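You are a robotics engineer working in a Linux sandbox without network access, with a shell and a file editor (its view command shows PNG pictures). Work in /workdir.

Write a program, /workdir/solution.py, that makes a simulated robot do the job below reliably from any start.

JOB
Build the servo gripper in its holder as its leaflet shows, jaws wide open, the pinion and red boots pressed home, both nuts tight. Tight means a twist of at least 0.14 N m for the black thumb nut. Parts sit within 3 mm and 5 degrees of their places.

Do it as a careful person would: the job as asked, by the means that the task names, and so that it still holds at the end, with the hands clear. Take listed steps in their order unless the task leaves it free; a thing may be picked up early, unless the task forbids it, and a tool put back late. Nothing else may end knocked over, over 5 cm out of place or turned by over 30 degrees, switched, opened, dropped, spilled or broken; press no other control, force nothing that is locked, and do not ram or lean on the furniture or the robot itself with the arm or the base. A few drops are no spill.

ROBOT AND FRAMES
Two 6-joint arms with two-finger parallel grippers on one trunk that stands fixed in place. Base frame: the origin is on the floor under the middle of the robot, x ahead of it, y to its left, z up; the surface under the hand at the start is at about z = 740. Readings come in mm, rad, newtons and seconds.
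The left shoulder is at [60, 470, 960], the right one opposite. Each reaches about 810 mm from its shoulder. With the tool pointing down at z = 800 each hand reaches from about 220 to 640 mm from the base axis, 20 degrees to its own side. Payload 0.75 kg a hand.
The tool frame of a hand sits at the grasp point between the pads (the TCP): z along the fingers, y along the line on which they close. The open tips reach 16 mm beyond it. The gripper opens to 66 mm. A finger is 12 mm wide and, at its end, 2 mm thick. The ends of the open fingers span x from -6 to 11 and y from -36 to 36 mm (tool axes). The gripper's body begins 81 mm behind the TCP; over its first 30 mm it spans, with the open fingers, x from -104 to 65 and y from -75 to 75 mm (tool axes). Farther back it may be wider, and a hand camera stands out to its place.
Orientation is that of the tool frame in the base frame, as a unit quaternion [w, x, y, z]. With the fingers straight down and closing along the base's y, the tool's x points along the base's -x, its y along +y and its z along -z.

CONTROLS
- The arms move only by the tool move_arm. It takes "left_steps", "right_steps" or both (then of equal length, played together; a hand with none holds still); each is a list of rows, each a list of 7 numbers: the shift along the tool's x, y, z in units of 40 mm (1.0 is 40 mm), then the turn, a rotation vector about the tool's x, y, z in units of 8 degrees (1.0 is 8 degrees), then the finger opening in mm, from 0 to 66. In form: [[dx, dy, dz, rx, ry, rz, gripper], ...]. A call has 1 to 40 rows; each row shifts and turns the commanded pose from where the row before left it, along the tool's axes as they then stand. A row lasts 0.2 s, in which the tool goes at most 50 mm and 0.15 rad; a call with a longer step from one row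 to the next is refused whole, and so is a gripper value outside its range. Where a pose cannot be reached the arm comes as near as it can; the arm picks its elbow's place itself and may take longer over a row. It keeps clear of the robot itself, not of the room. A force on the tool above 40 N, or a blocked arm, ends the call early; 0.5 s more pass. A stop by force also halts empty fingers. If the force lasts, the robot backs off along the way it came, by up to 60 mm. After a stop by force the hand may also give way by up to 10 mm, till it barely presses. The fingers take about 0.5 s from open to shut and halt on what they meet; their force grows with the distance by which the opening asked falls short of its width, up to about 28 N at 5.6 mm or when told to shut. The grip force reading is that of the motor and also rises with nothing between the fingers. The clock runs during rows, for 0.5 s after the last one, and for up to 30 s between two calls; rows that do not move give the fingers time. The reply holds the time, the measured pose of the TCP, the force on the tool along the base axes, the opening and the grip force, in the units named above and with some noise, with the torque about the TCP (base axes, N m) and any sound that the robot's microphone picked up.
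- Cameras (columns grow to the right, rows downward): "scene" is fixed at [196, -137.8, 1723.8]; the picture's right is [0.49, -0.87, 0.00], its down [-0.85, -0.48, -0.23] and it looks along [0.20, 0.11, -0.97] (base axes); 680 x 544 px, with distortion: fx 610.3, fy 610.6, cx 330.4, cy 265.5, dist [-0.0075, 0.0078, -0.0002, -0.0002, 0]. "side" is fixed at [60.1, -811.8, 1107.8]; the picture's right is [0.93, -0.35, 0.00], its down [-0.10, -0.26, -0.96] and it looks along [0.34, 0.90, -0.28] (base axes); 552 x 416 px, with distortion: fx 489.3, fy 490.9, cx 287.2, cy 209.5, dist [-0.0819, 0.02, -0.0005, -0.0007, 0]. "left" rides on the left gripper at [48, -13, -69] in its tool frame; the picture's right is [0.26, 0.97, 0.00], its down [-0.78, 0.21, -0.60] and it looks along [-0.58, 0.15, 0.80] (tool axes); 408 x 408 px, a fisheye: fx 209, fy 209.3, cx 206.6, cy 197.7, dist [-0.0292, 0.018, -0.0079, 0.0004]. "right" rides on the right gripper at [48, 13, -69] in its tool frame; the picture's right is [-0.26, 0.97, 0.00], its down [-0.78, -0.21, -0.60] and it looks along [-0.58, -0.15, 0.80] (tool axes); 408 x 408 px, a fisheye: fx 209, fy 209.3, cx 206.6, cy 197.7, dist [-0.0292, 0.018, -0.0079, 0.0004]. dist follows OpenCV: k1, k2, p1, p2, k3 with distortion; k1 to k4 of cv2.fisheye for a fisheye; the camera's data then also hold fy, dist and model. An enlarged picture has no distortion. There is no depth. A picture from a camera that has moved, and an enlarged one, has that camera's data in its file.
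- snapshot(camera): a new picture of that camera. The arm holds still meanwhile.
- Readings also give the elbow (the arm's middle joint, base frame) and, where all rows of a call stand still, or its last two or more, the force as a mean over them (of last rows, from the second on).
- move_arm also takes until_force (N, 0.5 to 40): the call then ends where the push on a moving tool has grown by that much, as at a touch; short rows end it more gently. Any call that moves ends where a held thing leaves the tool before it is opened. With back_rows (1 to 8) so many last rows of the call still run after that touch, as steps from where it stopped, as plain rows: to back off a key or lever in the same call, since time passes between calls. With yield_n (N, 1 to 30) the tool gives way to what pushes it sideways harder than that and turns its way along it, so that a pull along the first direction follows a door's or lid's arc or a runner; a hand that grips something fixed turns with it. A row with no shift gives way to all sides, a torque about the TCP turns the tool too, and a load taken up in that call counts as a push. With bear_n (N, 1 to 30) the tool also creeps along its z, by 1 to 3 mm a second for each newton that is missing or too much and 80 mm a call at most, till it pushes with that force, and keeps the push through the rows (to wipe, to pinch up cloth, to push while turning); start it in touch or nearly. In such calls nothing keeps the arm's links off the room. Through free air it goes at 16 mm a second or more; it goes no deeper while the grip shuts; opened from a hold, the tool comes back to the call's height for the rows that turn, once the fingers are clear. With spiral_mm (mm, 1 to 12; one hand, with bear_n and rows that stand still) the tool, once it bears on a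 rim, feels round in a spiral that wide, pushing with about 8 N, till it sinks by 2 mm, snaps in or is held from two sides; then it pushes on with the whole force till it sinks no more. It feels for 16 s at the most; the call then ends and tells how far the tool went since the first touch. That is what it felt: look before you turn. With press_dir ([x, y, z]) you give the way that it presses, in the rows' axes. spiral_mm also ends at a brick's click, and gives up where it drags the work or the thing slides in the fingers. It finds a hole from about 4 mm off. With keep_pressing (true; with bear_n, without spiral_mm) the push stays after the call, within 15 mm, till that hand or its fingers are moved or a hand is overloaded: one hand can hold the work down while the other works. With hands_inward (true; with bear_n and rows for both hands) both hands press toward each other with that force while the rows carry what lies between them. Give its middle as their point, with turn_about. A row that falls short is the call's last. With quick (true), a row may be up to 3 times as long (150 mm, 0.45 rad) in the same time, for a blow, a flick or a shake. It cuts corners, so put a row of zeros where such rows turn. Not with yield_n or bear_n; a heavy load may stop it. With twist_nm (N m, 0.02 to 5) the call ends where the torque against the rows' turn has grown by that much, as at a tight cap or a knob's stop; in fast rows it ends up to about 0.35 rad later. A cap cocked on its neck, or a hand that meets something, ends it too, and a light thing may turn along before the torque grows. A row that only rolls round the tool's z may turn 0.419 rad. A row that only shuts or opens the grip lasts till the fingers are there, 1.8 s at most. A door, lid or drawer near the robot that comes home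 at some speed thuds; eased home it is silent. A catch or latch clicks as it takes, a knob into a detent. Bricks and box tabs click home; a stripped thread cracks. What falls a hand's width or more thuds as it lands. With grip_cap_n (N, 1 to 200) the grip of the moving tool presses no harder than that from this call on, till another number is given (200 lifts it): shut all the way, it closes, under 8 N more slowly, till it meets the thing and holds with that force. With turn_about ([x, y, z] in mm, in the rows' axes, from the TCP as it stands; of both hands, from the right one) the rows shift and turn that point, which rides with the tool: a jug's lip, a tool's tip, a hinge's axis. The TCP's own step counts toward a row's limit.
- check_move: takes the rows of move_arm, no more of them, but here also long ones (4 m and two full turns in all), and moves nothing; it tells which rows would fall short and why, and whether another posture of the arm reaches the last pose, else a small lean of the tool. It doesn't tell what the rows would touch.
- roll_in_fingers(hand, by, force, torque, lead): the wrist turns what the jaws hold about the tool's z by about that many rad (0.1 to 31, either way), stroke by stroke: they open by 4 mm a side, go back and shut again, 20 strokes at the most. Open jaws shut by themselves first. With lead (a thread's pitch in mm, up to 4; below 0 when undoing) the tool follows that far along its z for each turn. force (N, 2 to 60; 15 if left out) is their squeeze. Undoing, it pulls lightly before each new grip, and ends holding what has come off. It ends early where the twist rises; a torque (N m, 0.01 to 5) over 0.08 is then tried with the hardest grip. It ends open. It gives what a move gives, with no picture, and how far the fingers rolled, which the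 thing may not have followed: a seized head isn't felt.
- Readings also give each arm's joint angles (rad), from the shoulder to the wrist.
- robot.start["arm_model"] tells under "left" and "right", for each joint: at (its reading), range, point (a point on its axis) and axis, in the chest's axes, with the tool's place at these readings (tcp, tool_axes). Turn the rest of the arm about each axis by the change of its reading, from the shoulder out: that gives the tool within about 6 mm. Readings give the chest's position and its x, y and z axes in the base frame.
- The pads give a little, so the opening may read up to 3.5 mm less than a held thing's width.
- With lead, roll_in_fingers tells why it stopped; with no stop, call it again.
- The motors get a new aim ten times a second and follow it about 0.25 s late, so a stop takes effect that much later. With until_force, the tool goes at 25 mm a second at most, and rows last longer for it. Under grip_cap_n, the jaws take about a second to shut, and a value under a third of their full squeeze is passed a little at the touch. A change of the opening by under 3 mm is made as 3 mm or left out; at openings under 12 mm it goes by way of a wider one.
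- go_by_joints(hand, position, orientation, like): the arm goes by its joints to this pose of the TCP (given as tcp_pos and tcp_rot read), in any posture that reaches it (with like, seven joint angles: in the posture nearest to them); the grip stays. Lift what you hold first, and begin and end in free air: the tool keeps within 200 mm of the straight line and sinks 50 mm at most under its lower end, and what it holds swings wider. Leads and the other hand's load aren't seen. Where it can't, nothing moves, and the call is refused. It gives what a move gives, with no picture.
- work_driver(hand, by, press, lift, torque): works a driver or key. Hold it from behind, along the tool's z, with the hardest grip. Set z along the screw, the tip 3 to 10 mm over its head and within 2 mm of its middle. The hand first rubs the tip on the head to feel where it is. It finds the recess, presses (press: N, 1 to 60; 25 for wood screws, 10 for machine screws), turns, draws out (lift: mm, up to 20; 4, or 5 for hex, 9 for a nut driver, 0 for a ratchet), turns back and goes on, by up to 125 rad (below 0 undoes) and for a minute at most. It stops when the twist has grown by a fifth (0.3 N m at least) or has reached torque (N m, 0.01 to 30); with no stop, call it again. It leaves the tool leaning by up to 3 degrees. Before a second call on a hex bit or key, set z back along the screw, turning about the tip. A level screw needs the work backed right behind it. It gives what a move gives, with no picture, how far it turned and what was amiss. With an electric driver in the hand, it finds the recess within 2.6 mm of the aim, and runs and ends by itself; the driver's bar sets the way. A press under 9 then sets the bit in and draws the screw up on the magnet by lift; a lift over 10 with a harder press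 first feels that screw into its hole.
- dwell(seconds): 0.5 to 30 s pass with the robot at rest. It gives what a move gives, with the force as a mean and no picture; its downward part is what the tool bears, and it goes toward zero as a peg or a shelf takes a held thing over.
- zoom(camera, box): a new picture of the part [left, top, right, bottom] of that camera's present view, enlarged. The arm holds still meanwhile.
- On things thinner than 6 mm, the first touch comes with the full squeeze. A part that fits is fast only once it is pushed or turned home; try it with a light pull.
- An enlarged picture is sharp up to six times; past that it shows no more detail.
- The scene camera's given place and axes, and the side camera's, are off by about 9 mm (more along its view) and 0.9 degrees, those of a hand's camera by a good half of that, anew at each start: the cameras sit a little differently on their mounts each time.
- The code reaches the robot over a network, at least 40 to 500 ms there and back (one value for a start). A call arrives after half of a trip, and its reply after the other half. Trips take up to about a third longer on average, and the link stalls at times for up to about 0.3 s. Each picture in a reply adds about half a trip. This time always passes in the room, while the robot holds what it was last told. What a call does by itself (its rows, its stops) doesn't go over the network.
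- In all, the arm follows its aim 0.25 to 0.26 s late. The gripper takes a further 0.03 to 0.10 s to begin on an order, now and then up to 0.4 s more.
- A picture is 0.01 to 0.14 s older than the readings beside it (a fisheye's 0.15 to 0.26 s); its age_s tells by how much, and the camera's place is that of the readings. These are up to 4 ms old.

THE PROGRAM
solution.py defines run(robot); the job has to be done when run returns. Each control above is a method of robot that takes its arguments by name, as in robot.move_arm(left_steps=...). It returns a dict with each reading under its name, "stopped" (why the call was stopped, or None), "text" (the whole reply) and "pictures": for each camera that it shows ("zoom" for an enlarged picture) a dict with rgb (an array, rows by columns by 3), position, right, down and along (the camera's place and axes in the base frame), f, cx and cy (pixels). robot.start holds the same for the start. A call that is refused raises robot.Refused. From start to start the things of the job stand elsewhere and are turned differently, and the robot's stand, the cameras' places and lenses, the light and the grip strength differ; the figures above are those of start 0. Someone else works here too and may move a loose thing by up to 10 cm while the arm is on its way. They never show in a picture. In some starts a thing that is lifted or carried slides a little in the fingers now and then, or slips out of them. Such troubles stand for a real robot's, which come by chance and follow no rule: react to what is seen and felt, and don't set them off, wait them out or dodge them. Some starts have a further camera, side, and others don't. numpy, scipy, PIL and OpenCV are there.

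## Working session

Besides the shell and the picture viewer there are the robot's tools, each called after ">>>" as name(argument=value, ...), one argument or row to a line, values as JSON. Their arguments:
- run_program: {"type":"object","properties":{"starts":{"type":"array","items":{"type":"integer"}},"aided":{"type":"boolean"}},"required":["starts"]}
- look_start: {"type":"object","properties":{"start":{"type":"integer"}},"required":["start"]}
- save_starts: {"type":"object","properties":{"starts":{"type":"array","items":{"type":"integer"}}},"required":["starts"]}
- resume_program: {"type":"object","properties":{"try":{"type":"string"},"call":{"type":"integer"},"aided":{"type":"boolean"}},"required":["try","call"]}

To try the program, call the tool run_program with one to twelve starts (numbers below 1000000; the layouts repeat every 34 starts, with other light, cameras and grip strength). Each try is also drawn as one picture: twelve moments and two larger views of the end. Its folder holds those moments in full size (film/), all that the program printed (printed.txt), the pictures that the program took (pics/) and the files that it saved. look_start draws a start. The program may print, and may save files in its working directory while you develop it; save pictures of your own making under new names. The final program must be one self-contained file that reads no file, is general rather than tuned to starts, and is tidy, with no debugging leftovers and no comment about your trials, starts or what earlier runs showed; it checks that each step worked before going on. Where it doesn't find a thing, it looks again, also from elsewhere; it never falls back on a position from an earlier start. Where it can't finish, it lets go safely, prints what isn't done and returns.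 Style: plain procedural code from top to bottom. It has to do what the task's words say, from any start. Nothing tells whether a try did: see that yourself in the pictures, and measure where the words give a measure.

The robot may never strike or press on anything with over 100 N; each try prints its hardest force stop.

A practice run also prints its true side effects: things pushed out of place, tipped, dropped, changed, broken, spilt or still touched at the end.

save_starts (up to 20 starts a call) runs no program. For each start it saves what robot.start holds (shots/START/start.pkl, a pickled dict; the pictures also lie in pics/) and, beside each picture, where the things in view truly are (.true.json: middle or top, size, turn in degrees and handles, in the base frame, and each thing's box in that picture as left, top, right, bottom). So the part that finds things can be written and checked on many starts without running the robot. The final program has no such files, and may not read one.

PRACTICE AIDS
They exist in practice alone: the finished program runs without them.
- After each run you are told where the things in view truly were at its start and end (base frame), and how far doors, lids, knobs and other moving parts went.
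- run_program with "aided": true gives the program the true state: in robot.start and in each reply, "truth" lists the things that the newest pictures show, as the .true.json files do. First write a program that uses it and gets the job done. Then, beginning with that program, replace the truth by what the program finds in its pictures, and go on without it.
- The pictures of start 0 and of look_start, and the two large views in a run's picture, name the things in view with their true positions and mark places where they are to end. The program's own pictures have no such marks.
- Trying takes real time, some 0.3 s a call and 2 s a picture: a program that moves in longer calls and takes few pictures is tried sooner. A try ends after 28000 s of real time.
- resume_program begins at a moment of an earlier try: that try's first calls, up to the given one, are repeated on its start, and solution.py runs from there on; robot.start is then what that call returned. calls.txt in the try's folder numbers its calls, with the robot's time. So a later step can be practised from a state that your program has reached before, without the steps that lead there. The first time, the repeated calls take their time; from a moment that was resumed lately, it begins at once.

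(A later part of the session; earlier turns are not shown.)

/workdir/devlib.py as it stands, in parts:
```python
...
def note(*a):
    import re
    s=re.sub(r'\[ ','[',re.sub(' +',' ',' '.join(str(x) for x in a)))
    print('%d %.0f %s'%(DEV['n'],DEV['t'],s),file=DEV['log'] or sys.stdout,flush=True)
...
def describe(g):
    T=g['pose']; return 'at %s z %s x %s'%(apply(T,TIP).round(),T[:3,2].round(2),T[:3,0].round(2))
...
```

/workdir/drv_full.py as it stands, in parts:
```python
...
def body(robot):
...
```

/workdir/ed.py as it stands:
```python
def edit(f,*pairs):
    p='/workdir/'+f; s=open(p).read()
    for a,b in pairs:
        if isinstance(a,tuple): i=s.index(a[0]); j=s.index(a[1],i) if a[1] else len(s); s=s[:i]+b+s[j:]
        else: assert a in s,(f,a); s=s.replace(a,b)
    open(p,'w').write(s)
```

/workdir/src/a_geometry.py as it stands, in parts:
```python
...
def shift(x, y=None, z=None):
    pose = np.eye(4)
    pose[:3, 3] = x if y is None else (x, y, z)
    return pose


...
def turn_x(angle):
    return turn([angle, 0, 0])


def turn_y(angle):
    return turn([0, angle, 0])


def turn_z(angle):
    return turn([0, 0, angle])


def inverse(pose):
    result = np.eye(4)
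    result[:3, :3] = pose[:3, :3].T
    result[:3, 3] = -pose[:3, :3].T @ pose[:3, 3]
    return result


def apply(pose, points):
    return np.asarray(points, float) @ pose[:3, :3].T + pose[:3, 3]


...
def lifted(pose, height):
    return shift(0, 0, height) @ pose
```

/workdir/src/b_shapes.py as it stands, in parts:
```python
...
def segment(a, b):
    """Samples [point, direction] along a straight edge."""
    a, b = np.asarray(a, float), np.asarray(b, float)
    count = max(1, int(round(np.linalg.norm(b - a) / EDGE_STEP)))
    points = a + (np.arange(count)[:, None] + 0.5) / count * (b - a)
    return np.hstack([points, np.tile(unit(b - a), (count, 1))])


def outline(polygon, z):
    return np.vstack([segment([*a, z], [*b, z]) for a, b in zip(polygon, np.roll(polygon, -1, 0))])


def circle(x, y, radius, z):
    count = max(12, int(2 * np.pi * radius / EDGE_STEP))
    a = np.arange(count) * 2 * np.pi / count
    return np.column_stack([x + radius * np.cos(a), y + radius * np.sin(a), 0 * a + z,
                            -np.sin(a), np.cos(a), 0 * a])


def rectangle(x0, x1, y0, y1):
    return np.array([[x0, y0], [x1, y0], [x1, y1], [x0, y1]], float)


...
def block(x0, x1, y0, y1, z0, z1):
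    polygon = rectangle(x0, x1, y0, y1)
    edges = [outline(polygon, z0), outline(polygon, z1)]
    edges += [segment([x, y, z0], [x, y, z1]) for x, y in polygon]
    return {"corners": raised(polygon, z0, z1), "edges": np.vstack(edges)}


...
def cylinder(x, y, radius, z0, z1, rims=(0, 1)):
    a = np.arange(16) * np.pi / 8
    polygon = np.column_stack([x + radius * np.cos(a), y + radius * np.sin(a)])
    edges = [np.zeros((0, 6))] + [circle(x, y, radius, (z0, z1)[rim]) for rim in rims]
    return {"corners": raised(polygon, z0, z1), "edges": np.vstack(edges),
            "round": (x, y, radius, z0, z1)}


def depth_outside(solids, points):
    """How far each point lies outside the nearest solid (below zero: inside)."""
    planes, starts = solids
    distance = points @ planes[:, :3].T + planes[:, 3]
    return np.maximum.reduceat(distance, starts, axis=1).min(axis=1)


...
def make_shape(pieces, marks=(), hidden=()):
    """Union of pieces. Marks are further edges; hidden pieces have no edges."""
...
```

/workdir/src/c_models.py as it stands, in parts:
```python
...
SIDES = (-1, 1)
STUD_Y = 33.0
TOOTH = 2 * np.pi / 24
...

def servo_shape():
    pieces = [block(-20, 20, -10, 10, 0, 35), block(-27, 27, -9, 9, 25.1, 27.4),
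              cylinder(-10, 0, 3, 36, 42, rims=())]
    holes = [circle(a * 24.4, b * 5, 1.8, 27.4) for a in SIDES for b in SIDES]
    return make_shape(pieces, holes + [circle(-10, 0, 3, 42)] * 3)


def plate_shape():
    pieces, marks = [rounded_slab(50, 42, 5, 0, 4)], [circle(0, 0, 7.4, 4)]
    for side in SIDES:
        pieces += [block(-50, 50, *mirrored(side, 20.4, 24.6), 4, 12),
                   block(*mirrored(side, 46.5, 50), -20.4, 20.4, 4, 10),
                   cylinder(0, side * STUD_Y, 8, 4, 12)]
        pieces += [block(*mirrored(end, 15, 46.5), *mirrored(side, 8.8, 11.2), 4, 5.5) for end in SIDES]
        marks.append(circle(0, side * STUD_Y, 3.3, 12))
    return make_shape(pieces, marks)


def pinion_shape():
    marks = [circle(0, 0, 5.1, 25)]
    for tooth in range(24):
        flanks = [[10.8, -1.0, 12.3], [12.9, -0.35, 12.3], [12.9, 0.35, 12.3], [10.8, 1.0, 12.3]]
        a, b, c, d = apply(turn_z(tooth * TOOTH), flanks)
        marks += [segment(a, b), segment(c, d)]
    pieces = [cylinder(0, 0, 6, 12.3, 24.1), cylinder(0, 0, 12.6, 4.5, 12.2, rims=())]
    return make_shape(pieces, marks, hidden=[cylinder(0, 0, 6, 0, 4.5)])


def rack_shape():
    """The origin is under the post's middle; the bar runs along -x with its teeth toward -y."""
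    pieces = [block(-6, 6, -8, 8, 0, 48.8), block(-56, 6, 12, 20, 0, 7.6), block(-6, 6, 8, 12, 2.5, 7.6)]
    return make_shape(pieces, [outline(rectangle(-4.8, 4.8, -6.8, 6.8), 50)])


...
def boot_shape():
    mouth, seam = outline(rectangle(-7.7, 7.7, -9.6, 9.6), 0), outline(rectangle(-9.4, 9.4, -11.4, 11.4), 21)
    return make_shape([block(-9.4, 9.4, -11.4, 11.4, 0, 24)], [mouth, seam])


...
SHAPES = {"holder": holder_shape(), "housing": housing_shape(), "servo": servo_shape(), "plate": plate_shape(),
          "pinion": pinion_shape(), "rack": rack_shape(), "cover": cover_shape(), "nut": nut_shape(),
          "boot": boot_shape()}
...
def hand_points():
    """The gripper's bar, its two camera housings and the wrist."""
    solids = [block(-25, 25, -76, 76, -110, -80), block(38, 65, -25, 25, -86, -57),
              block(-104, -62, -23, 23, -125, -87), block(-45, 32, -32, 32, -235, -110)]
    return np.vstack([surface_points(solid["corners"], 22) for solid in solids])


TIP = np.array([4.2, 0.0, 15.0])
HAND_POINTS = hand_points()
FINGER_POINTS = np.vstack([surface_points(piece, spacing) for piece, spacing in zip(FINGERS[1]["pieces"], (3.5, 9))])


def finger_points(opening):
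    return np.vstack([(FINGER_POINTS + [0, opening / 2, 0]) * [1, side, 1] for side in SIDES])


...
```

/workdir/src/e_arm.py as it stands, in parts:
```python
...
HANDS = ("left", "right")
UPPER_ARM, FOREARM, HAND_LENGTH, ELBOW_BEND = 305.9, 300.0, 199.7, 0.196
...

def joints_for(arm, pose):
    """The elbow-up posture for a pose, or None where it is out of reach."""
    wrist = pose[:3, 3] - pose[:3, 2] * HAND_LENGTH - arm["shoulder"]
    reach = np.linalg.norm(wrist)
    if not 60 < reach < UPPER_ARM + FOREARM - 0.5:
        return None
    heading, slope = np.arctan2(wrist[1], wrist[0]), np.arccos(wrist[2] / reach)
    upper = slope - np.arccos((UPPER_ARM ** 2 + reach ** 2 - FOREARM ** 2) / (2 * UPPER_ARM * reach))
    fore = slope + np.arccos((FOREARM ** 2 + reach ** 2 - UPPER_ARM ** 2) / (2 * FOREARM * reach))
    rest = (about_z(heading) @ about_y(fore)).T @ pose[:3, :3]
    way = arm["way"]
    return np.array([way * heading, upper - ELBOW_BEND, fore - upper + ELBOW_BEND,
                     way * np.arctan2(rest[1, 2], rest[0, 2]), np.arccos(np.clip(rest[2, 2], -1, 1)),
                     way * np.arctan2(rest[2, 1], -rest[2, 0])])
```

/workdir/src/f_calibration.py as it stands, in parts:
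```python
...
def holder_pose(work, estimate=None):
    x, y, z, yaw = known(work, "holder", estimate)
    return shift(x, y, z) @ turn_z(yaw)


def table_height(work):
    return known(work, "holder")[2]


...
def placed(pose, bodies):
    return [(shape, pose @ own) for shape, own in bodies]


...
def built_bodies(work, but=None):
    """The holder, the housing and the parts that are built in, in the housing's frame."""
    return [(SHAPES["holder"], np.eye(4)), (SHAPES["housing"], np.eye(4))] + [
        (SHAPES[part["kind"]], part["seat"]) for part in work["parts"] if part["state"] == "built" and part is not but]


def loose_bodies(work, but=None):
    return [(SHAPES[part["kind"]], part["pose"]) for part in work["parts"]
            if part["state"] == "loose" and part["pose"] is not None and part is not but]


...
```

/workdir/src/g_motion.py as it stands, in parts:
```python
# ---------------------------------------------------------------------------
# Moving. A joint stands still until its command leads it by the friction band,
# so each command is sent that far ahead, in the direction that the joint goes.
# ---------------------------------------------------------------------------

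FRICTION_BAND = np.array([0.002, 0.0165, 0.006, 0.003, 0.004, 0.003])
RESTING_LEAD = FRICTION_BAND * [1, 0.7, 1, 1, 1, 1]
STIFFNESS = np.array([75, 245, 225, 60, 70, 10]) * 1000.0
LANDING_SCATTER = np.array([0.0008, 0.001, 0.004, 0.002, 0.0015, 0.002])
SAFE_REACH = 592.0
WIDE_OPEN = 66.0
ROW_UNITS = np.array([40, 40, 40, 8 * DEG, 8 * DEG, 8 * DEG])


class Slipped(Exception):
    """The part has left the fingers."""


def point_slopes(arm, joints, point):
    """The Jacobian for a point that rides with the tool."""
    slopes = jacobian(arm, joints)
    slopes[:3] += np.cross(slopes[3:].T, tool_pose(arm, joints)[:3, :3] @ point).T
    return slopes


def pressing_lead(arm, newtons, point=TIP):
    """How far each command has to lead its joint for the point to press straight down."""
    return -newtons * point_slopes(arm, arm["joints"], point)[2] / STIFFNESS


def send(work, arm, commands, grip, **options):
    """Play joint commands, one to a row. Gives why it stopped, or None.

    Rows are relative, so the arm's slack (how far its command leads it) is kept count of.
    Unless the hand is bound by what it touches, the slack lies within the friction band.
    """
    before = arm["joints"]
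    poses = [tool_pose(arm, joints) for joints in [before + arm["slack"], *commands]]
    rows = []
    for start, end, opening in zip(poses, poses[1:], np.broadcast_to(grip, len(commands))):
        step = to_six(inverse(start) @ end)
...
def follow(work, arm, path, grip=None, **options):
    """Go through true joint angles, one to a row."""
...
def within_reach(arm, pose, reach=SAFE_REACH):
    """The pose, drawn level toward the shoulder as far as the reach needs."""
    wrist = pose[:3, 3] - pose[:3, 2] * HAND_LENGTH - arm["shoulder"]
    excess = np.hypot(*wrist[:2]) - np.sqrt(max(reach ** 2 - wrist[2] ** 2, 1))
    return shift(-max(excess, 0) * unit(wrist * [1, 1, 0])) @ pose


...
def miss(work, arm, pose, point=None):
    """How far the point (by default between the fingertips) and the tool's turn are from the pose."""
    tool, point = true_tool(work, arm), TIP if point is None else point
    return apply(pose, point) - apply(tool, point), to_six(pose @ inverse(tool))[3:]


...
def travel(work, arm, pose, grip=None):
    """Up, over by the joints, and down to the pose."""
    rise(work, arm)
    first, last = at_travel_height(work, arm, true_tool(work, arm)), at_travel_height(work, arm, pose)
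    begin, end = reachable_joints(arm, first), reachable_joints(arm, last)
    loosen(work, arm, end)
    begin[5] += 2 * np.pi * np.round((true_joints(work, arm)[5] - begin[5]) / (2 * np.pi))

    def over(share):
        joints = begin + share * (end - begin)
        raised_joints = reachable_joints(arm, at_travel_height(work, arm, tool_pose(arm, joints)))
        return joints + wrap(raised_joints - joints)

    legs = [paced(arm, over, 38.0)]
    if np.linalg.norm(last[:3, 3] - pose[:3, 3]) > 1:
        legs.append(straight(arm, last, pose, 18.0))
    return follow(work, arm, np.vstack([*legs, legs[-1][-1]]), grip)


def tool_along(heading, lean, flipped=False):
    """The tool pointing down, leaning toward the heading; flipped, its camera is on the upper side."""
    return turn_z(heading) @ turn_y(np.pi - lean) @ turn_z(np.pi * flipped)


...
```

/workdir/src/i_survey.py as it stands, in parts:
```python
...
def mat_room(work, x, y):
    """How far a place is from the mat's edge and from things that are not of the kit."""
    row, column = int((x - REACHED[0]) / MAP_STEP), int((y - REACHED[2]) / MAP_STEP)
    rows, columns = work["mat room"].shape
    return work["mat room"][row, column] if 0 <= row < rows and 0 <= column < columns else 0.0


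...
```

```bash
cd /workdir; cp -r src src_026; python3 - <<'E'
from ed import edit
edit('src/c_models.py',
(('def servo_shape','def plate_shape'),'''def servo_shape():
    pieces = [block(-19.75, 19.75, -9.85, 9.85, 0.3, 34.9), block(-26.7, 26.7, -8.9, 8.9, 25.1, 27.4),
              cylinder(-9.9, 0, 3, 35.9, 41.8, rims=())]
    holes = [circle(a * 24.1, b * 4.95, 1.8, 27.4) for a in SIDES for b in SIDES]
    return make_shape(pieces, holes + [circle(-9.9, 0, 3, 41.8)] * 3)


'''),
(('def pinion_shape','def rack_shape'),'''def pinion_shape():
    marks = [circle(0, 0, 5.2, 25.1)]
    for tooth in range(24):
        flanks = [[11.0, -1.0, 12.15], [13.15, -0.35, 12.15], [13.15, 0.35, 12.15], [11.0, 1.0, 12.15]]
        a, b, c, d = apply(turn_z(tooth * TOOTH), flanks)
        marks += [segment(a, b), segment(c, d)]
    pieces = [cylinder(0, 0, 6.12, 12.15, 24.2), cylinder(0, 0, 12.85, 4.3, 12.05, rims=())]
    return make_shape(pieces, marks, hidden=[cylinder(0, 0, 6, 0, 4.3)])


'''),
('''    mouth, seam = outline(rectangle(-7.7, 7.7, -9.6, 9.6), 0), outline(rectangle(-9.4, 9.4, -11.4, 11.4), 21)
    return make_shape([block(-9.4, 9.4, -11.4, 11.4, 0, 24)], [mouth, seam])''',
'''    mouth, seam = outline(rectangle(-7.6, 7.6, -9.5, 9.5), 0), outline(rectangle(-9.25, 9.25, -11.25, 11.25), 20.8)
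    return make_shape([block(-9.25, 9.25, -11.25, 11.25, 0, 23.7)], [mouth, seam])'''),
('HAND_POINTS = hand_points()\n','HAND_POINTS = hand_points()\nHAND_CORNERS = HAND_POINTS[ConvexHull(HAND_POINTS).vertices]\n'))
edit('src/e_arm.py',(('def joints_for',None),'''def wrist_of(arm, pose):
    """Where the wrist is for a pose of the tool, or for an array of them, from the shoulder."""
    return pose[..., :3, 3] - pose[..., :3, 2] * HAND_LENGTH - arm["shoulder"]


def joints_for(arm, pose):
    """The elbow-up posture for a pose, or for an array of them; out of reach, the arm is stretched."""
    x, y, z = np.moveaxis(wrist_of(arm, pose), -1, 0)
    reach = np.clip(np.sqrt(x * x + y * y + z * z), 60, UPPER_ARM + FOREARM - 0.5)
    heading, slope = np.arctan2(y, x), np.arctan2(np.hypot(x, y), z)
    upper = slope - np.arccos((UPPER_ARM ** 2 + reach ** 2 - FOREARM ** 2) / (2 * UPPER_ARM * reach))
    fore = slope + np.arccos((FOREARM ** 2 + reach ** 2 - UPPER_ARM ** 2) / (2 * FOREARM * reach))
    first, second, third = (np.moveaxis(pose[..., row, :3], -1, 0) for row in range(3))
    ahead = np.cos(heading) * first + np.sin(heading) * second
    across = np.cos(heading) * second - np.sin(heading) * first
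    over, along = np.cos(fore) * ahead - np.sin(fore) * third, np.sin(fore) * ahead + np.cos(fore) * third
    way = arm["way"]
    return np.stack([way * heading, upper - ELBOW_BEND, fore - upper + ELBOW_BEND,
                     way * np.arctan2(across[2], over[2]), np.arccos(np.clip(along[2], -1, 1)),
                     way * np.arctan2(along[1], -along[0])], axis=-1)


'''))
edit('src/g_motion.py',
('''    wrist = pose[:3, 3] - pose[:3, 2] * HAND_LENGTH - arm["shoulder"]
    excess''','''    wrist = wrist_of(arm, pose)
    excess'''),
('''    return follow(work, arm, np.vstack([*legs, legs[-1][-1]]), grip)
''','''    stopped = follow(work, arm, np.vstack([*legs, legs[-1][-1]]), grip)
    if stopped or np.linalg.norm(miss(work, arm, pose)[0]) > 12:  #D
        note("TRAVEL SHORT", stopped, miss(work, arm, pose))  #D
    return stopped
'''))
open('src/h_planning.py','w').write('''# ---------------------------------------------------------------------------
# Planning: which hand takes a part, and how, so that it can also build it in
# ---------------------------------------------------------------------------

# For each kind: the turns about its z that leave it the same, and the ways that it can be set down (as it comes, first).
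SYMMETRY = {"holder": 1, "servo": 1, "plate": 2, "pinion": 24, "rack": 1, "cover": 2, "nut": 24, "boot": 2}
RESTS = {kind: [np.eye(4)] for kind in SYMMETRY}
RESTS["servo"] += [turn_x(np.pi / 2), turn_x(-np.pi / 2)]
RESTS["pinion"] += [turn_y(np.pi / 2)]
RESTS["nut"] += [turn_y(np.pi / 2)]
RESTS["boot"] = [turn_y(-np.pi / 2), turn_x(np.pi / 2), np.eye(4)]

APPROACH_GAP, RELEASE_GAP, DETOUR_COST = 6.0, 3.0, 4.0
LIMIT_MARGINS = np.array([0.16, 0.045, 0.16, 0.16, 0.16, 0.16])

# How far ahead of the shoulder the wrist and the hand keep clear of the robot's body.
WRIST_AHEAD, HAND_AHEAD = 160.0, 100.0

# Where the fingertips may take a part to build it in: x, y, the z of their lowest corner,
# the heading across the closing line, the width, and a cost.
HOLDS = {
    "servo": [(x, 0, 25, 0, 20, 0.04 * abs(x)) for x in (-8, 0, 10)] + [(0, 0, 29.5, 90, 40, 2.0)],
    "plate": [(x, 0, 6.2, 0, 49.2, 0.04 * x) for x in (0, 8, 15, 21, 30)] + [(48.2, 0, 5.5, 90, 3.5, 3.5)]
             + [(0, STUD_Y, 5.5, heading, 16, 2 + abs(heading - 90) / 25) for heading in (70, 90, 110)],
    "pinion": [(0, 0, 15, 0, 12, 0)],
    "rack": [(0, 0, 23, 0, 16, 0), (0, 0, 23, 90, 12, 0.2), (0, 0, 36, 0, 16, 1), (0, 0, 36, 90, 12, 1.2)],
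    "cover": [(0, y, 2.2, 90, 36, 0.04 * y) for y in (0, 12, 20, 27)],
    "nut": [(0, 0, 7, 0, 21.4, 0)],
    "boot": [(0, 0, 10, 0, 22.5, 0), (0, 0, 10, 90, 18.5, 0.3)],
}

# Where a part may be pinched from any side just to move it: the point, the closing axis and the width.
PINCHES = {
    "servo": [((0, 0, 34), "x", 40), ((0, 0, 11), "x", 40), ((0, 0, 17), "y", 20), ((8, 0, 17), "z", 35)],
    "plate": [((42, y, 2), "z", 4) for y in (-33, 33)] + [((25, 37, 2), "z", 4), ((-25, 37, 2), "z", 4)],
    "pinion": [((0, 0, 19), "y", 12), ((0, 0, 8), "y", 25), ((0, 0, 12.5), "z", 25)],
    "rack": [((0, 0, z), axis, width) for z in (25, 42) for axis, width in (("x", 12), ("y", 16))]
            + [((-25, 16, 4), "y", 9), ((-25, 16, 4), "z", 8)],
    "cover": [((0, y, 4), "x", 36) for y in (0, 25)] + [((11, 15, 4), "z", 8), ((0, 36, 4), "z", 8)],
    "nut": [((0, 0, 11), "y", 21.4), ((0, 0, 8), "z", 16)],
    "boot": [((0, 0, 12), "x", 18.5), ((0, 0, 12), "y", 22.5), ((0, 0, 12), "z", 23.7)],
}
CLOSING_ALONG = {"x": turn_z(np.pi / 2), "y": np.eye(4), "z": turn_x(np.pi / 2)}


def grasps_in(frame, holds, leans, use="build"):
    """Poses of the tool in the part's frame, each with the width that it grips, a cost and its use."""
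    grasps = []
    for x, y, z, heading, width, cost in holds:
        for lean in leans * DEG:
            place = frame @ shift(x, y, z + np.cos(lean) + 5.1 * abs(np.sin(lean)))
            for flipped in (False, True):
                pose = place @ tool_along(heading * DEG, lean, flipped) @ shift(-TIP)
                grasps.append({"pose": pose, "width": width, "cost": cost + (lean / 0.7) ** 2, "use": use})
    return grasps


def askew_grasps(frame, x, z, length, width):
    """Grasps at any heading on a box, which may turn as they shut."""
    holds = [(x, 0, z, a, width * abs(np.cos(a * DEG)) + length * abs(np.sin(a * DEG)), 3.0)
             for a in range(0, 180, 15) if a % 90]
    return grasps_in(frame, holds, np.arange(-50, 51, 10), "askew")


def grasps_for(kind):
    grasps = grasps_in(np.eye(4), HOLDS[kind], np.arange(0 if SYMMETRY[kind] > 2 else -70, 71, 5))
    for (point, axis, width), angle, roll in itertools.product(PINCHES[kind], np.arange(0, 360, 10) * DEG, (0, np.pi)):
        pose = shift(point) @ CLOSING_ALONG[axis] @ turn_y(angle) @ turn_z(roll) @ shift(2 * UP - TIP)
        grasps.append({"pose": pose, "width": width, "cost": 1.5, "use": "move"})
    if kind == "boot":
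        grasps += askew_grasps(turn_y(np.pi / 2), -12, -6, 23.7, 22.5)
    if kind == "rack":
        grasps += askew_grasps(np.eye(4), 0, 36, 12, 16)
    return grasps


GRASPS = {kind: grasps_for(kind) for kind in HOLDS}
TURNS = {kind: np.array([turn_z(2 * np.pi * k / count) for k in range(count)]) for kind, count in SYMMETRY.items()}


def posture_cost(arm, pose, lenient=False):
    """How near a pose, or each of an array of them, takes the arm to its limits; infinite beyond them."""
    joints, wrist = joints_for(arm, pose), wrist_of(arm, pose)
    reach, bend = np.linalg.norm(wrist, axis=-1), joints[..., 4]
    room = (np.minimum(joints - arm["limits"][:, 0], arm["limits"][:, 1] - joints) / LIMIT_MARGINS).min(axis=-1)
    hand = (pose[..., 0, :3] @ HAND_CORNERS.T).min(axis=-1) + pose[..., 0, 3] - arm["shoulder"][0]
    from_body = np.minimum(wrist[..., 0] - WRIST_AHEAD, hand - HAND_AHEAD)
    works = (room > 0.2) & (reach < UPPER_ARM + FOREARM - 1) & (from_body > -15)
    if not lenient:
        works &= (room > 1) & (reach < SAFE_REACH + 6) & (from_body > 0) & (bend > 0.25) & (np.abs(joints[..., 3]) < 1.8)
    excess = np.maximum([(reach - 550) / 28, (0.6 - bend) / 0.3, (3 - room) / 1.5, (25 - from_body) / 20], 0)
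    return np.where(works, np.sum(excess ** 2, axis=0), np.inf)


def obstacles(work, but=None):
    """Everything that stands on the table, as bodies in the room."""
    return placed(holder_pose(work), built_bodies(work, but)) + loose_bodies(work, but) + work["fixtures"]


def clearance(bodies, points, enough):
    """The least distance of the points from the bodies, up to what is enough."""
    least = enough
    for shape, pose in bodies:
        own = (points - pose[:3, 3]) @ pose[:3, :3]
        near = np.all((own > shape["low"] - enough) & (own < shape["high"] + enough), axis=1)
        if near.any():
            least = min(least, depth_outside(shape["solids"], own[near]).min())
    return least


def swept(points, heights):
    return np.vstack([points + height * UP for height in heights])


def crowding_cost(work, bodies, own, pose, opening):
    """How near the hand comes to things on its way down to the pose; infinite where it would touch."""
    over_table = apply(pose, HAND_CORNERS)[:, 2].min() - table_height(work)
    if over_table < 10 or abs(pose[2, 1]) > 0.75:
        return np.inf
    fingers = swept(apply(pose, finger_points(opening)), (0, 5, 11, 25))
    if fingers[:, 2].min() < table_height(work) + 0.5 or clearance([own], fingers, 2) < 1.2:
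        return np.inf
    finger_room = clearance(bodies, fingers, 5)
    hand_room = clearance(bodies + [own], swept(apply(pose, HAND_POINTS), (0, 30)), 25) if finger_room > 0.9 else 0
    if hand_room < 9:
        return np.inf
    return (((25 - hand_room) / 12) ** 2 + ((5 - finger_room) / 3.5) ** 2
            + (max(60 - over_table, 0) / 35) ** 2 + (pose[2, 1] / 0.3) ** 2)


def best_hold(work, arm, kind, pose, grasp, bodies, gap, lenient=False):
    """The cheapest way to hold a part at a pose by a grasp: its cost, and the pose as it is then turned.

    Lenient, it gives the least bad one where a planned hold has just ceased to work.
    """
    turned = pose @ TURNS[kind]
    tools = turned @ grasp["pose"]
    costs, best = posture_cost(arm, tools, lenient), (np.inf, pose)
    for k in np.argsort(costs):
        if costs[k] >= best[0]:
            break
        crowding = crowding_cost(work, bodies, (SHAPES[kind], pose), tools[k], grasp["width"] + 2 * gap)
        cost = costs[k] + (min(crowding, 30) if lenient else crowding)
        best = (cost, turned[k]) if cost < best[0] else best
    return best


def centre_of(kind):
    return (SHAPES[kind]["low"] + SHAPES[kind]["high"]) / 2


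def resting(work, kind, pose):
    """The pose, moved up or down onto the table."""
    return lifted(pose, table_height(work) - apply(pose, SHAPES[kind]["corners"])[:, 2].min())


def lying_at(work, kind, place, rests, step):
    """Poses of a part that rests with its middle over a place, turned by every step of so many degrees."""
    poses = []
    for rest in rests:
        period = 360 / SYMMETRY[kind] if abs(rest[2, 2]) > 0.99 else 360
        for angle in np.arange(0, period if period > 30 else 1, step) * DEG:
            poses.append(resting(work, kind, shift(*place[:2], 0) @ turn_z(angle) @ rest @ shift(-centre_of(kind))))
    return poses


def free_places(work, part):
    """Patches of the mat that have room for the part, the best first."""
    bodies, corners = obstacles(work, but=part), SHAPES[part["kind"]]["corners"] - centre_of(part["kind"])
    radius = max(np.linalg.norm(apply(rest, corners)[:, :2], axis=1).max() for rest in RESTS[part["kind"]])
    places = []
    for x, y in itertools.product(np.arange(*REACHED[:2], 15), np.arange(*REACHED[2:], 15)):
        if mat_room(work, x, y) > radius + 8:
            column = np.array([[x, y, table_height(work) + z] for z in (3, 12)])
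            room = clearance(bodies, column, radius + 35) - radius
            places += [(0.08 * np.hypot(x - 340, y) - room, x, y)] if room > 10 else []
    chosen = []
    for _, x, y in sorted(places):
        if len(chosen) < 12 and all(np.hypot(x - a, y - b) > 50 for a, b in chosen):
            chosen.append((x, y))
    return chosen


def hold_costs(work, part, pose, gap, uses):
    """For each arm in turn, the cost of each grasp with the part at a pose."""
    bodies = obstacles(work, but=part)
    return np.array([best_hold(work, arm, part["kind"], pose, grasp, bodies, gap)[0] if grasp["use"] in uses else np.inf
                     for arm in work["arms"].values() for grasp in GRASPS[part["kind"]]])


def spot_costs(work, part):
    """Poses in which to set the part down, and for each the hold costs as if nothing stood near it."""
    kind, grasps = part["kind"], GRASPS[part["kind"]]
    tools = TURNS[kind][:, None] @ np.array([grasp["pose"] for grasp in grasps])
    places, spots, costs = free_places(work, part), [], []
    for index, rest in enumerate(RESTS[kind]):
        own = (SHAPES[kind], resting(work, kind, rest))
        alone = np.array([[crowding_cost(work, [], own, own[1] @ tool, grasp["width"] + 2 * APPROACH_GAP)
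                           for tool, grasp in zip(row, grasps)] for row in tools]) + 2.0 * (index > 0)
        works = alone < np.inf
        for spot in (spot for place in places for spot in lying_at(work, kind, place, [rest], 30)):
            each = np.array([alone] * len(HANDS))
            each[:, works] += [posture_cost(arm, spot @ tools[works]) for arm in work["arms"].values()]
            spots.append(spot)
            costs.append(each.min(axis=1).ravel())
    return spots, np.array(costs)


def cheapest_route(at_part, at_spots, at_seat, for_moving):
    """The cost of the cheapest way to the seat, its first hold, and its pairs of spot and hold on the way."""
    holding, lying = [at_seat], []
    for _ in range(3):
        lying.append((at_spots + holding[-1]).min(axis=1))
        holding.append((at_spots + lying[-1][:, None]).min(axis=0) + for_moving)
    totals = at_part + np.array(holding)
    stops, first = np.unravel_index(np.argmin(totals), totals.shape)
    route, hold = [], first
    for left in reversed(range(stops)):
        spot = np.argmin(at_spots[:, hold] + lying[left])
        route.append((spot, hold))
        hold = np.argmin(at_spots[spot] + holding[left])
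        route.append((spot, hold))
    return totals.min(), first, route


def plan(work, part, seat, detour=False):
    """The next move of a part: cost, arm, grasp and the spot to set it down (None: its seat). None if there is no way."""
    holds = list(itertools.product(work["arms"].values(), GRASPS[part["kind"]]))
    own = np.array([grasp["cost"] + 5 * sum(arm is other and np.abs(grasp["pose"] - failed)[:3, :3].max() < 0.3
                                            for other, failed in part["failed"]) for arm, grasp in holds])
    upright = any(abs((part["pose"] @ inverse(rest))[2, 2]) > 0.99 for rest in RESTS[part["kind"]][:1])
    at_part = hold_costs(work, part, part["pose"], APPROACH_GAP, ("build", "move") + ("askew",) * upright)
    at_seat = hold_costs(work, part, seat, RELEASE_GAP, ("build",)) + own
    direct = at_part + at_seat + 100 * detour
    best = (direct.min(), *holds[np.argmin(direct)], None)
    if at_seat.min() + DETOUR_COST < best[0] and at_part.min() < np.inf:
        spots, at_spots = spot_costs(work, part)
        bodies, checked = obstacles(work, but=part), set()
        for _ in range(300 if spots else 0):
            cost, first, route = cheapest_route(at_part, at_spots, at_seat, DETOUR_COST + own / 2)
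            if detour and not route:
                at_seat = np.where(np.arange(len(holds)) == first, np.inf, at_seat)
                continue
            if cost >= best[0] - 0.7:
                break
            for spot, hold in set(route) - checked:
                arm, grasp = holds[hold]
                more = max(best_hold(work, arm, part["kind"], spots[spot], grasp, bodies, APPROACH_GAP)[0] - at_spots[spot, hold], 0)
                at_spots[spot, hold] += more
                cost += more
            checked |= set(route)
            if cost < best[0]:
                best = (cost, *holds[first], spots[route[0][0]])
                legs = len(route) // 2  #D
    note("plan", part["kind"], "part %.1f seat %.1f direct %.1f best %.1f" % (at_part.min(), at_seat.min(), direct.min(), best[0]), best[1]["hand"], best[2]["use"], describe(best[2]), None if best[3] is None else (legs, six(best[3])))  #D
    return best if best[0] < 100 else None


''')
E
```

```text
(no output)
```

```bash
cd /workdir && wc -l src/*.py && cat src/a_geometry.py src/b_shapes.py src/c_models.py
```

```text
   97 src/a_geometry.py
  101 src/b_shapes.py
  127 src/c_models.py
  191 src/d_vision.py
   65 src/e_arm.py
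  219 src/f_calibration.py
  282 src/g_motion.py
  258 src/h_planning.py
  228 src/i_survey.py
  171 src/j_handling.py
  197 src/k_steps.py
   98 src/l_nuts.py
 2034 total
import itertools

import cv2
import numpy as np
from scipy.spatial import ConvexHull

# ---------------------------------------------------------------------------
# Poses: 4 x 4 matrices, millimetres and radians
# ---------------------------------------------------------------------------

DEG = np.pi / 180
UP = np.array([0.0, 0.0, 1.0])


def unit(v):
    return np.asarray(v, float) / (np.linalg.norm(v, axis=-1, keepdims=True) + 1e-12)


def shift(x, y=None, z=None):
    pose = np.eye(4)
    pose[:3, 3] = x if y is None else (x, y, z)
    return pose


def turn(vector):
    pose = np.eye(4)
    pose[:3, :3] = cv2.Rodrigues(np.asarray(vector, float))[0]
    return pose


def turn_x(angle):
    return turn([angle, 0, 0])


def turn_y(angle):
    return turn([0, angle, 0])


def turn_z(angle):
    return turn([0, 0, angle])


def inverse(pose):
    result = np.eye(4)
    result[:3, :3] = pose[:3, :3].T
    result[:3, 3] = -pose[:3, :3].T @ pose[:3, 3]
    return result


def apply(pose, points):
    return np.asarray(points, float) @ pose[:3, :3].T + pose[:3, 3]


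def from_six(six):
    """Pose from a shift and a rotation vector."""
    return shift(six[:3]) @ turn(six[3:])


def to_six(pose):
    rot = pose[:3, :3]
    axis = np.array([rot[2, 1] - rot[1, 2], rot[0, 2] - rot[2, 0], rot[1, 0] - rot[0, 1]]) / 2
    sine, cosine = np.linalg.norm(axis), (np.trace(rot) - 1) / 2
    if cosine < -0.99:
        vector = cv2.Rodrigues(np.ascontiguousarray(rot))[0].ravel()
    else:
        vector = axis * (np.arctan2(sine, cosine) / sine if sine > 1e-9 else 1.0)
    return np.concatenate([pose[:3, 3], vector])


def yaw_of(pose):
    return np.arctan2(pose[1, 0] - pose[0, 1], pose[0, 0] + pose[1, 1])


def tilt_of(pose):
    return np.arccos(np.clip(pose[2, 2], -1, 1))


def wrap(angle, period=2 * np.pi):
    return (angle + period / 2) % period - period / 2


def spread(mm, degrees):
    """The covariance of a pose, from one or three standard deviations of each kind."""
    return np.diag(np.concatenate([np.ones(3) * mm, np.ones(3) * degrees * DEG]) ** 2)


def between(start, end, share):
    """The pose that share of the way along the straight line and the shortest turn."""
    pose = start @ turn(to_six(inverse(start) @ end)[3:] * share)
    pose[:3, 3] = start[:3, 3] + share * (end[:3, 3] - start[:3, 3])
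    return pose


def lifted(pose, height):
    return shift(0, 0, height) @ pose


# ---------------------------------------------------------------------------
# Shapes: convex solids (what they hide and hit) and their edges (what is seen)
# ---------------------------------------------------------------------------

EDGE_STEP = 1.5


def hull_planes(corners):
    """Faces [nx, ny, nz, d] of the convex hull; inside is n.p + d < 0."""
    planes = ConvexHull(corners).equations
    return planes[np.unique(planes.round(4), axis=0, return_index=True)[1]]


def segment(a, b):
    """Samples [point, direction] along a straight edge."""
    a, b = np.asarray(a, float), np.asarray(b, float)
    count = max(1, int(round(np.linalg.norm(b - a) / EDGE_STEP)))
    points = a + (np.arange(count)[:, None] + 0.5) / count * (b - a)
    return np.hstack([points, np.tile(unit(b - a), (count, 1))])


def outline(polygon, z):
    return np.vstack([segment([*a, z], [*b, z]) for a, b in zip(polygon, np.roll(polygon, -1, 0))])


def circle(x, y, radius, z):
    count = max(12, int(2 * np.pi * radius / EDGE_STEP))
    a = np.arange(count) * 2 * np.pi / count
    return np.column_stack([x + radius * np.cos(a), y + radius * np.sin(a), 0 * a + z,
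                            -np.sin(a), np.cos(a), 0 * a])


def rectangle(x0, x1, y0, y1):
    return np.array([[x0, y0], [x1, y0], [x1, y1], [x0, y1]], float)


def raised(polygon, z0, z1):
    return np.array([[x, y, z] for z in (z0, z1) for x, y in polygon])


def block(x0, x1, y0, y1, z0, z1):
    polygon = rectangle(x0, x1, y0, y1)
    edges = [outline(polygon, z0), outline(polygon, z1)]
    edges += [segment([x, y, z0], [x, y, z1]) for x, y in polygon]
    return {"corners": raised(polygon, z0, z1), "edges": np.vstack(edges)}


def loft(near, far):
    """The solid between two polygons in space; the far one's sides are no edges."""
    edges = [segment(a, b) for a, b in [*zip(near, far), *zip(near, np.roll(near, -1, 0))]]
    return {"corners": np.vstack([near, far]).astype(float), "edges": np.vstack(edges)}


def rounded_slab(half_x, half_y, radius, z0, z1):
    polygon = []
    for quarter, (sx, sy) in enumerate([(1, 1), (-1, 1), (-1, -1), (1, -1)]):
        for a in (quarter + np.linspace(0, 1, 4)) * np.pi / 2:
            polygon.append([sx * (half_x - radius) + radius * np.cos(a),
                            sy * (half_y - radius) + radius * np.sin(a)])
    polygon = np.array(polygon)
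    return {"corners": raised(polygon, z0, z1),
            "edges": np.vstack([outline(polygon, z0), outline(polygon, z1)])}


def cylinder(x, y, radius, z0, z1, rims=(0, 1)):
    a = np.arange(16) * np.pi / 8
    polygon = np.column_stack([x + radius * np.cos(a), y + radius * np.sin(a)])
    edges = [np.zeros((0, 6))] + [circle(x, y, radius, (z0, z1)[rim]) for rim in rims]
    return {"corners": raised(polygon, z0, z1), "edges": np.vstack(edges),
            "round": (x, y, radius, z0, z1)}


def depth_outside(solids, points):
    """How far each point lies outside the nearest solid (below zero: inside)."""
    planes, starts = solids
    distance = points @ planes[:, :3].T + planes[:, 3]
    return np.maximum.reduceat(distance, starts, axis=1).min(axis=1)


def join_solids(plane_sets):
    starts = np.cumsum([0] + [len(planes) for planes in plane_sets[:-1]])
    return np.vstack(plane_sets), starts


def make_shape(pieces, marks=(), hidden=()):
    """Union of pieces. Marks are further edges; hidden pieces have no edges."""
    solids = join_solids([hull_planes(piece["corners"]) for piece in [*pieces, *hidden]])
    edges = np.vstack([piece["edges"] for piece in pieces])
    first = unit(np.cross(edges[:, 3:], [0.31, 0.17, 0.93]))
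    second = np.cross(edges[:, 3:], first)
    filled = sum(depth_outside(solids, edges[:, :3] + 0.4 * (np.cos(a) * first + np.sin(a) * second)) < 0
                 for a in (np.arange(24) + 0.37) * np.pi / 12)
    edges = edges[(np.abs(filled - 12) > 2) & (filled < 22)]
    corners = np.vstack([piece["corners"] for piece in [*pieces, *hidden]])
    return {"solids": solids, "edges": np.vstack([edges, *marks]), "marks": np.vstack([edges[:0], *marks]),
            "corners": corners,
            "low": corners.min(axis=0), "high": corners.max(axis=0),
            "pieces": [piece["corners"] for piece in [*pieces, *hidden]],
            "rounds": [piece["round"] for piece in pieces if "round" in piece]}


# ---------------------------------------------------------------------------
# The kit and the gripper. A part's frame has z up as it is built in, from its underside.
# ---------------------------------------------------------------------------

SIDES = (-1, 1)
STUD_Y = 33.0
TOOTH = 2 * np.pi / 24


def mirrored(side, near, far):
    return sorted([side * near, side * far])


def housing_shape():
    """The origin is on the table under the servo's shaft."""
    pieces = [block(-42, -10.6, -42, 42, 4, 32.7), block(30.6, 42, -42, 42, 4, 32.7)]
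    for side in SIDES:
        pieces += [block(-42, 42, *mirrored(side, 10.6, 42), 4, 32.7),
                   block(-42, 42, *mirrored(side, 27, 42), 32.7, 45),
                   cylinder(0, side * STUD_Y, 3, 45, 72.5, rims=())]
    marks = [circle(0, side * STUD_Y, 2.7, 72.7) for side in SIDES] + [outline(rectangle(-10.6, 30.6, -10.6, 10.6), 32.7)]
    return make_shape(pieces, marks, hidden=[block(-12, 32, -12, 12, 4, 7)])


def holder_shape():
    """The tray that the housing stands in, with a millimetre of play."""
    pieces = []
    for side in SIDES:
        pieces += [block(-48, 48, *mirrored(side, 43.3, 48), 0, 18),
                   block(*mirrored(side, 43.3, 48), -48, 48, 0, 18),
                   block(*mirrored(side, 48, 57.5), -47.7, 47.7, 0, 3)]
    return make_shape(pieces, [circle(side * 53.5, y, 3.7, 3.3) for side in SIDES for y in (-35.8, 35.8)])


def servo_shape():
    pieces = [block(-19.75, 19.75, -9.85, 9.85, 0.3, 34.9), block(-26.7, 26.7, -8.9, 8.9, 25.1, 27.4),
              cylinder(-9.9, 0, 3, 35.9, 41.8, rims=())]
    holes = [circle(a * 24.1, b * 4.95, 1.8, 27.4) for a in SIDES for b in SIDES]
    return make_shape(pieces, holes + [circle(-9.9, 0, 3, 41.8)] * 3)


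def plate_shape():
    pieces, marks = [rounded_slab(50, 42, 5, 0, 4)], [circle(0, 0, 7.4, 4)]
    for side in SIDES:
        pieces += [block(-50, 50, *mirrored(side, 20.4, 24.6), 4, 12),
                   block(*mirrored(side, 46.5, 50), -20.4, 20.4, 4, 10),
                   cylinder(0, side * STUD_Y, 8, 4, 12)]
        pieces += [block(*mirrored(end, 15, 46.5), *mirrored(side, 8.8, 11.2), 4, 5.5) for end in SIDES]
        marks.append(circle(0, side * STUD_Y, 3.3, 12))
    return make_shape(pieces, marks)


def pinion_shape():
    marks = [circle(0, 0, 5.2, 25.1)]
    for tooth in range(24):
        flanks = [[11.0, -1.0, 12.15], [13.15, -0.35, 12.15], [13.15, 0.35, 12.15], [11.0, 1.0, 12.15]]
        a, b, c, d = apply(turn_z(tooth * TOOTH), flanks)
        marks += [segment(a, b), segment(c, d)]
    pieces = [cylinder(0, 0, 6.12, 12.15, 24.2), cylinder(0, 0, 12.85, 4.3, 12.05, rims=())]
    return make_shape(pieces, marks, hidden=[cylinder(0, 0, 6, 0, 4.3)])


def rack_shape():
    """The origin is under the post's middle; the bar runs along -x with its teeth toward -y."""
    pieces = [block(-6, 6, -8, 8, 0, 48.8), block(-56, 6, 12, 20, 0, 7.6), block(-6, 6, 8, 12, 2.5, 7.6)]
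    return make_shape(pieces, [outline(rectangle(-4.8, 4.8, -6.8, 6.8), 50)])


def cover_shape():
    holes = [circle(0, 0, 6.5, 8)] + [circle(0, side * STUD_Y, 3.3, 8) for side in SIDES]
    return make_shape([rounded_slab(18, 42, 8, 0, 8)], holes)


def nut_shape():
    return make_shape([cylinder(0, 0, 10.7, 7, 14.9, rims=(1,)), cylinder(0, 0, 6.75, 0, 7, rims=(0,))], [circle(0, 0, 9.6, 16)])


def boot_shape():
    mouth, seam = outline(rectangle(-7.6, 7.6, -9.5, 9.5), 0), outline(rectangle(-9.25, 9.25, -11.25, 11.25), 20.8)
    return make_shape([block(-9.25, 9.25, -11.25, 11.25, 0, 23.7)], [mouth, seam])


def finger_shape(side):
    """One finger of the shut gripper, in the tool frame."""
    mirror = np.array([1, side, 1])
    tip = np.array([[-0.9, 0, 16], [9.3, 0, 16], [9.3, 0.1, 16], [-0.9, 0.1, 16]])
    middle = np.array([[-14.4, 3.7, -22], [16.3, 3.7, -22], [16.3, 19.4, -22], [-14.4, 19.4, -22]])
    root = [(16.3, -22), (25, -31), (28, -38), (27, -44), (21, -50), (21, -81), (-22, -81), (-22, -45), (-14.4, -22)]
    root = np.array([[x, y, z] for x, z in root for y in (4.5, 24)])
    return make_shape([loft(tip * mirror, middle * mirror)], hidden=[{"corners": root * mirror}])


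SHAPES = {"holder": holder_shape(), "housing": housing_shape(), "servo": servo_shape(), "plate": plate_shape(),
          "pinion": pinion_shape(), "rack": rack_shape(), "cover": cover_shape(), "nut": nut_shape(),
          "boot": boot_shape()}
FINGERS = {side: finger_shape(side) for side in SIDES}


def surface_points(corners, spacing):
    """Points on the lines between all corners of a convex solid, no closer together than needed."""
    shares = np.linspace(0, 1, int(np.ptp(corners, axis=0).max() / spacing) + 2)[:, None, None, None]
    points = (corners[:, None] * shares + corners * (1 - shares)).reshape(-1, 3)
    points = np.vstack([corners, points[depth_outside(join_solids([hull_planes(corners)]), points) > -0.3]])
    return points[np.sort(np.unique(np.round(points / spacing), axis=0, return_index=True)[1])]


def hand_points():
    """The gripper's bar, its two camera housings and the wrist."""
    solids = [block(-25, 25, -76, 76, -110, -80), block(38, 65, -25, 25, -86, -57),
              block(-104, -62, -23, 23, -125, -87), block(-45, 32, -32, 32, -235, -110)]
    return np.vstack([surface_points(solid["corners"], 22) for solid in solids])


TIP = np.array([4.2, 0.0, 15.0])
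HAND_POINTS = hand_points()
HAND_CORNERS = HAND_POINTS[ConvexHull(HAND_POINTS).vertices]
FINGER_POINTS = np.vstack([surface_points(piece, spacing) for piece, spacing in zip(FINGERS[1]["pieces"], (3.5, 9))])


def finger_points(opening):
    return np.vstack([(FINGER_POINTS + [0, opening / 2, 0]) * [1, side, 1] for side in SIDES])


def finger_bodies(tool, opening):
    return [(FINGERS[side], tool @ shift(0, side * opening / 2, 0)) for side in SIDES]
```

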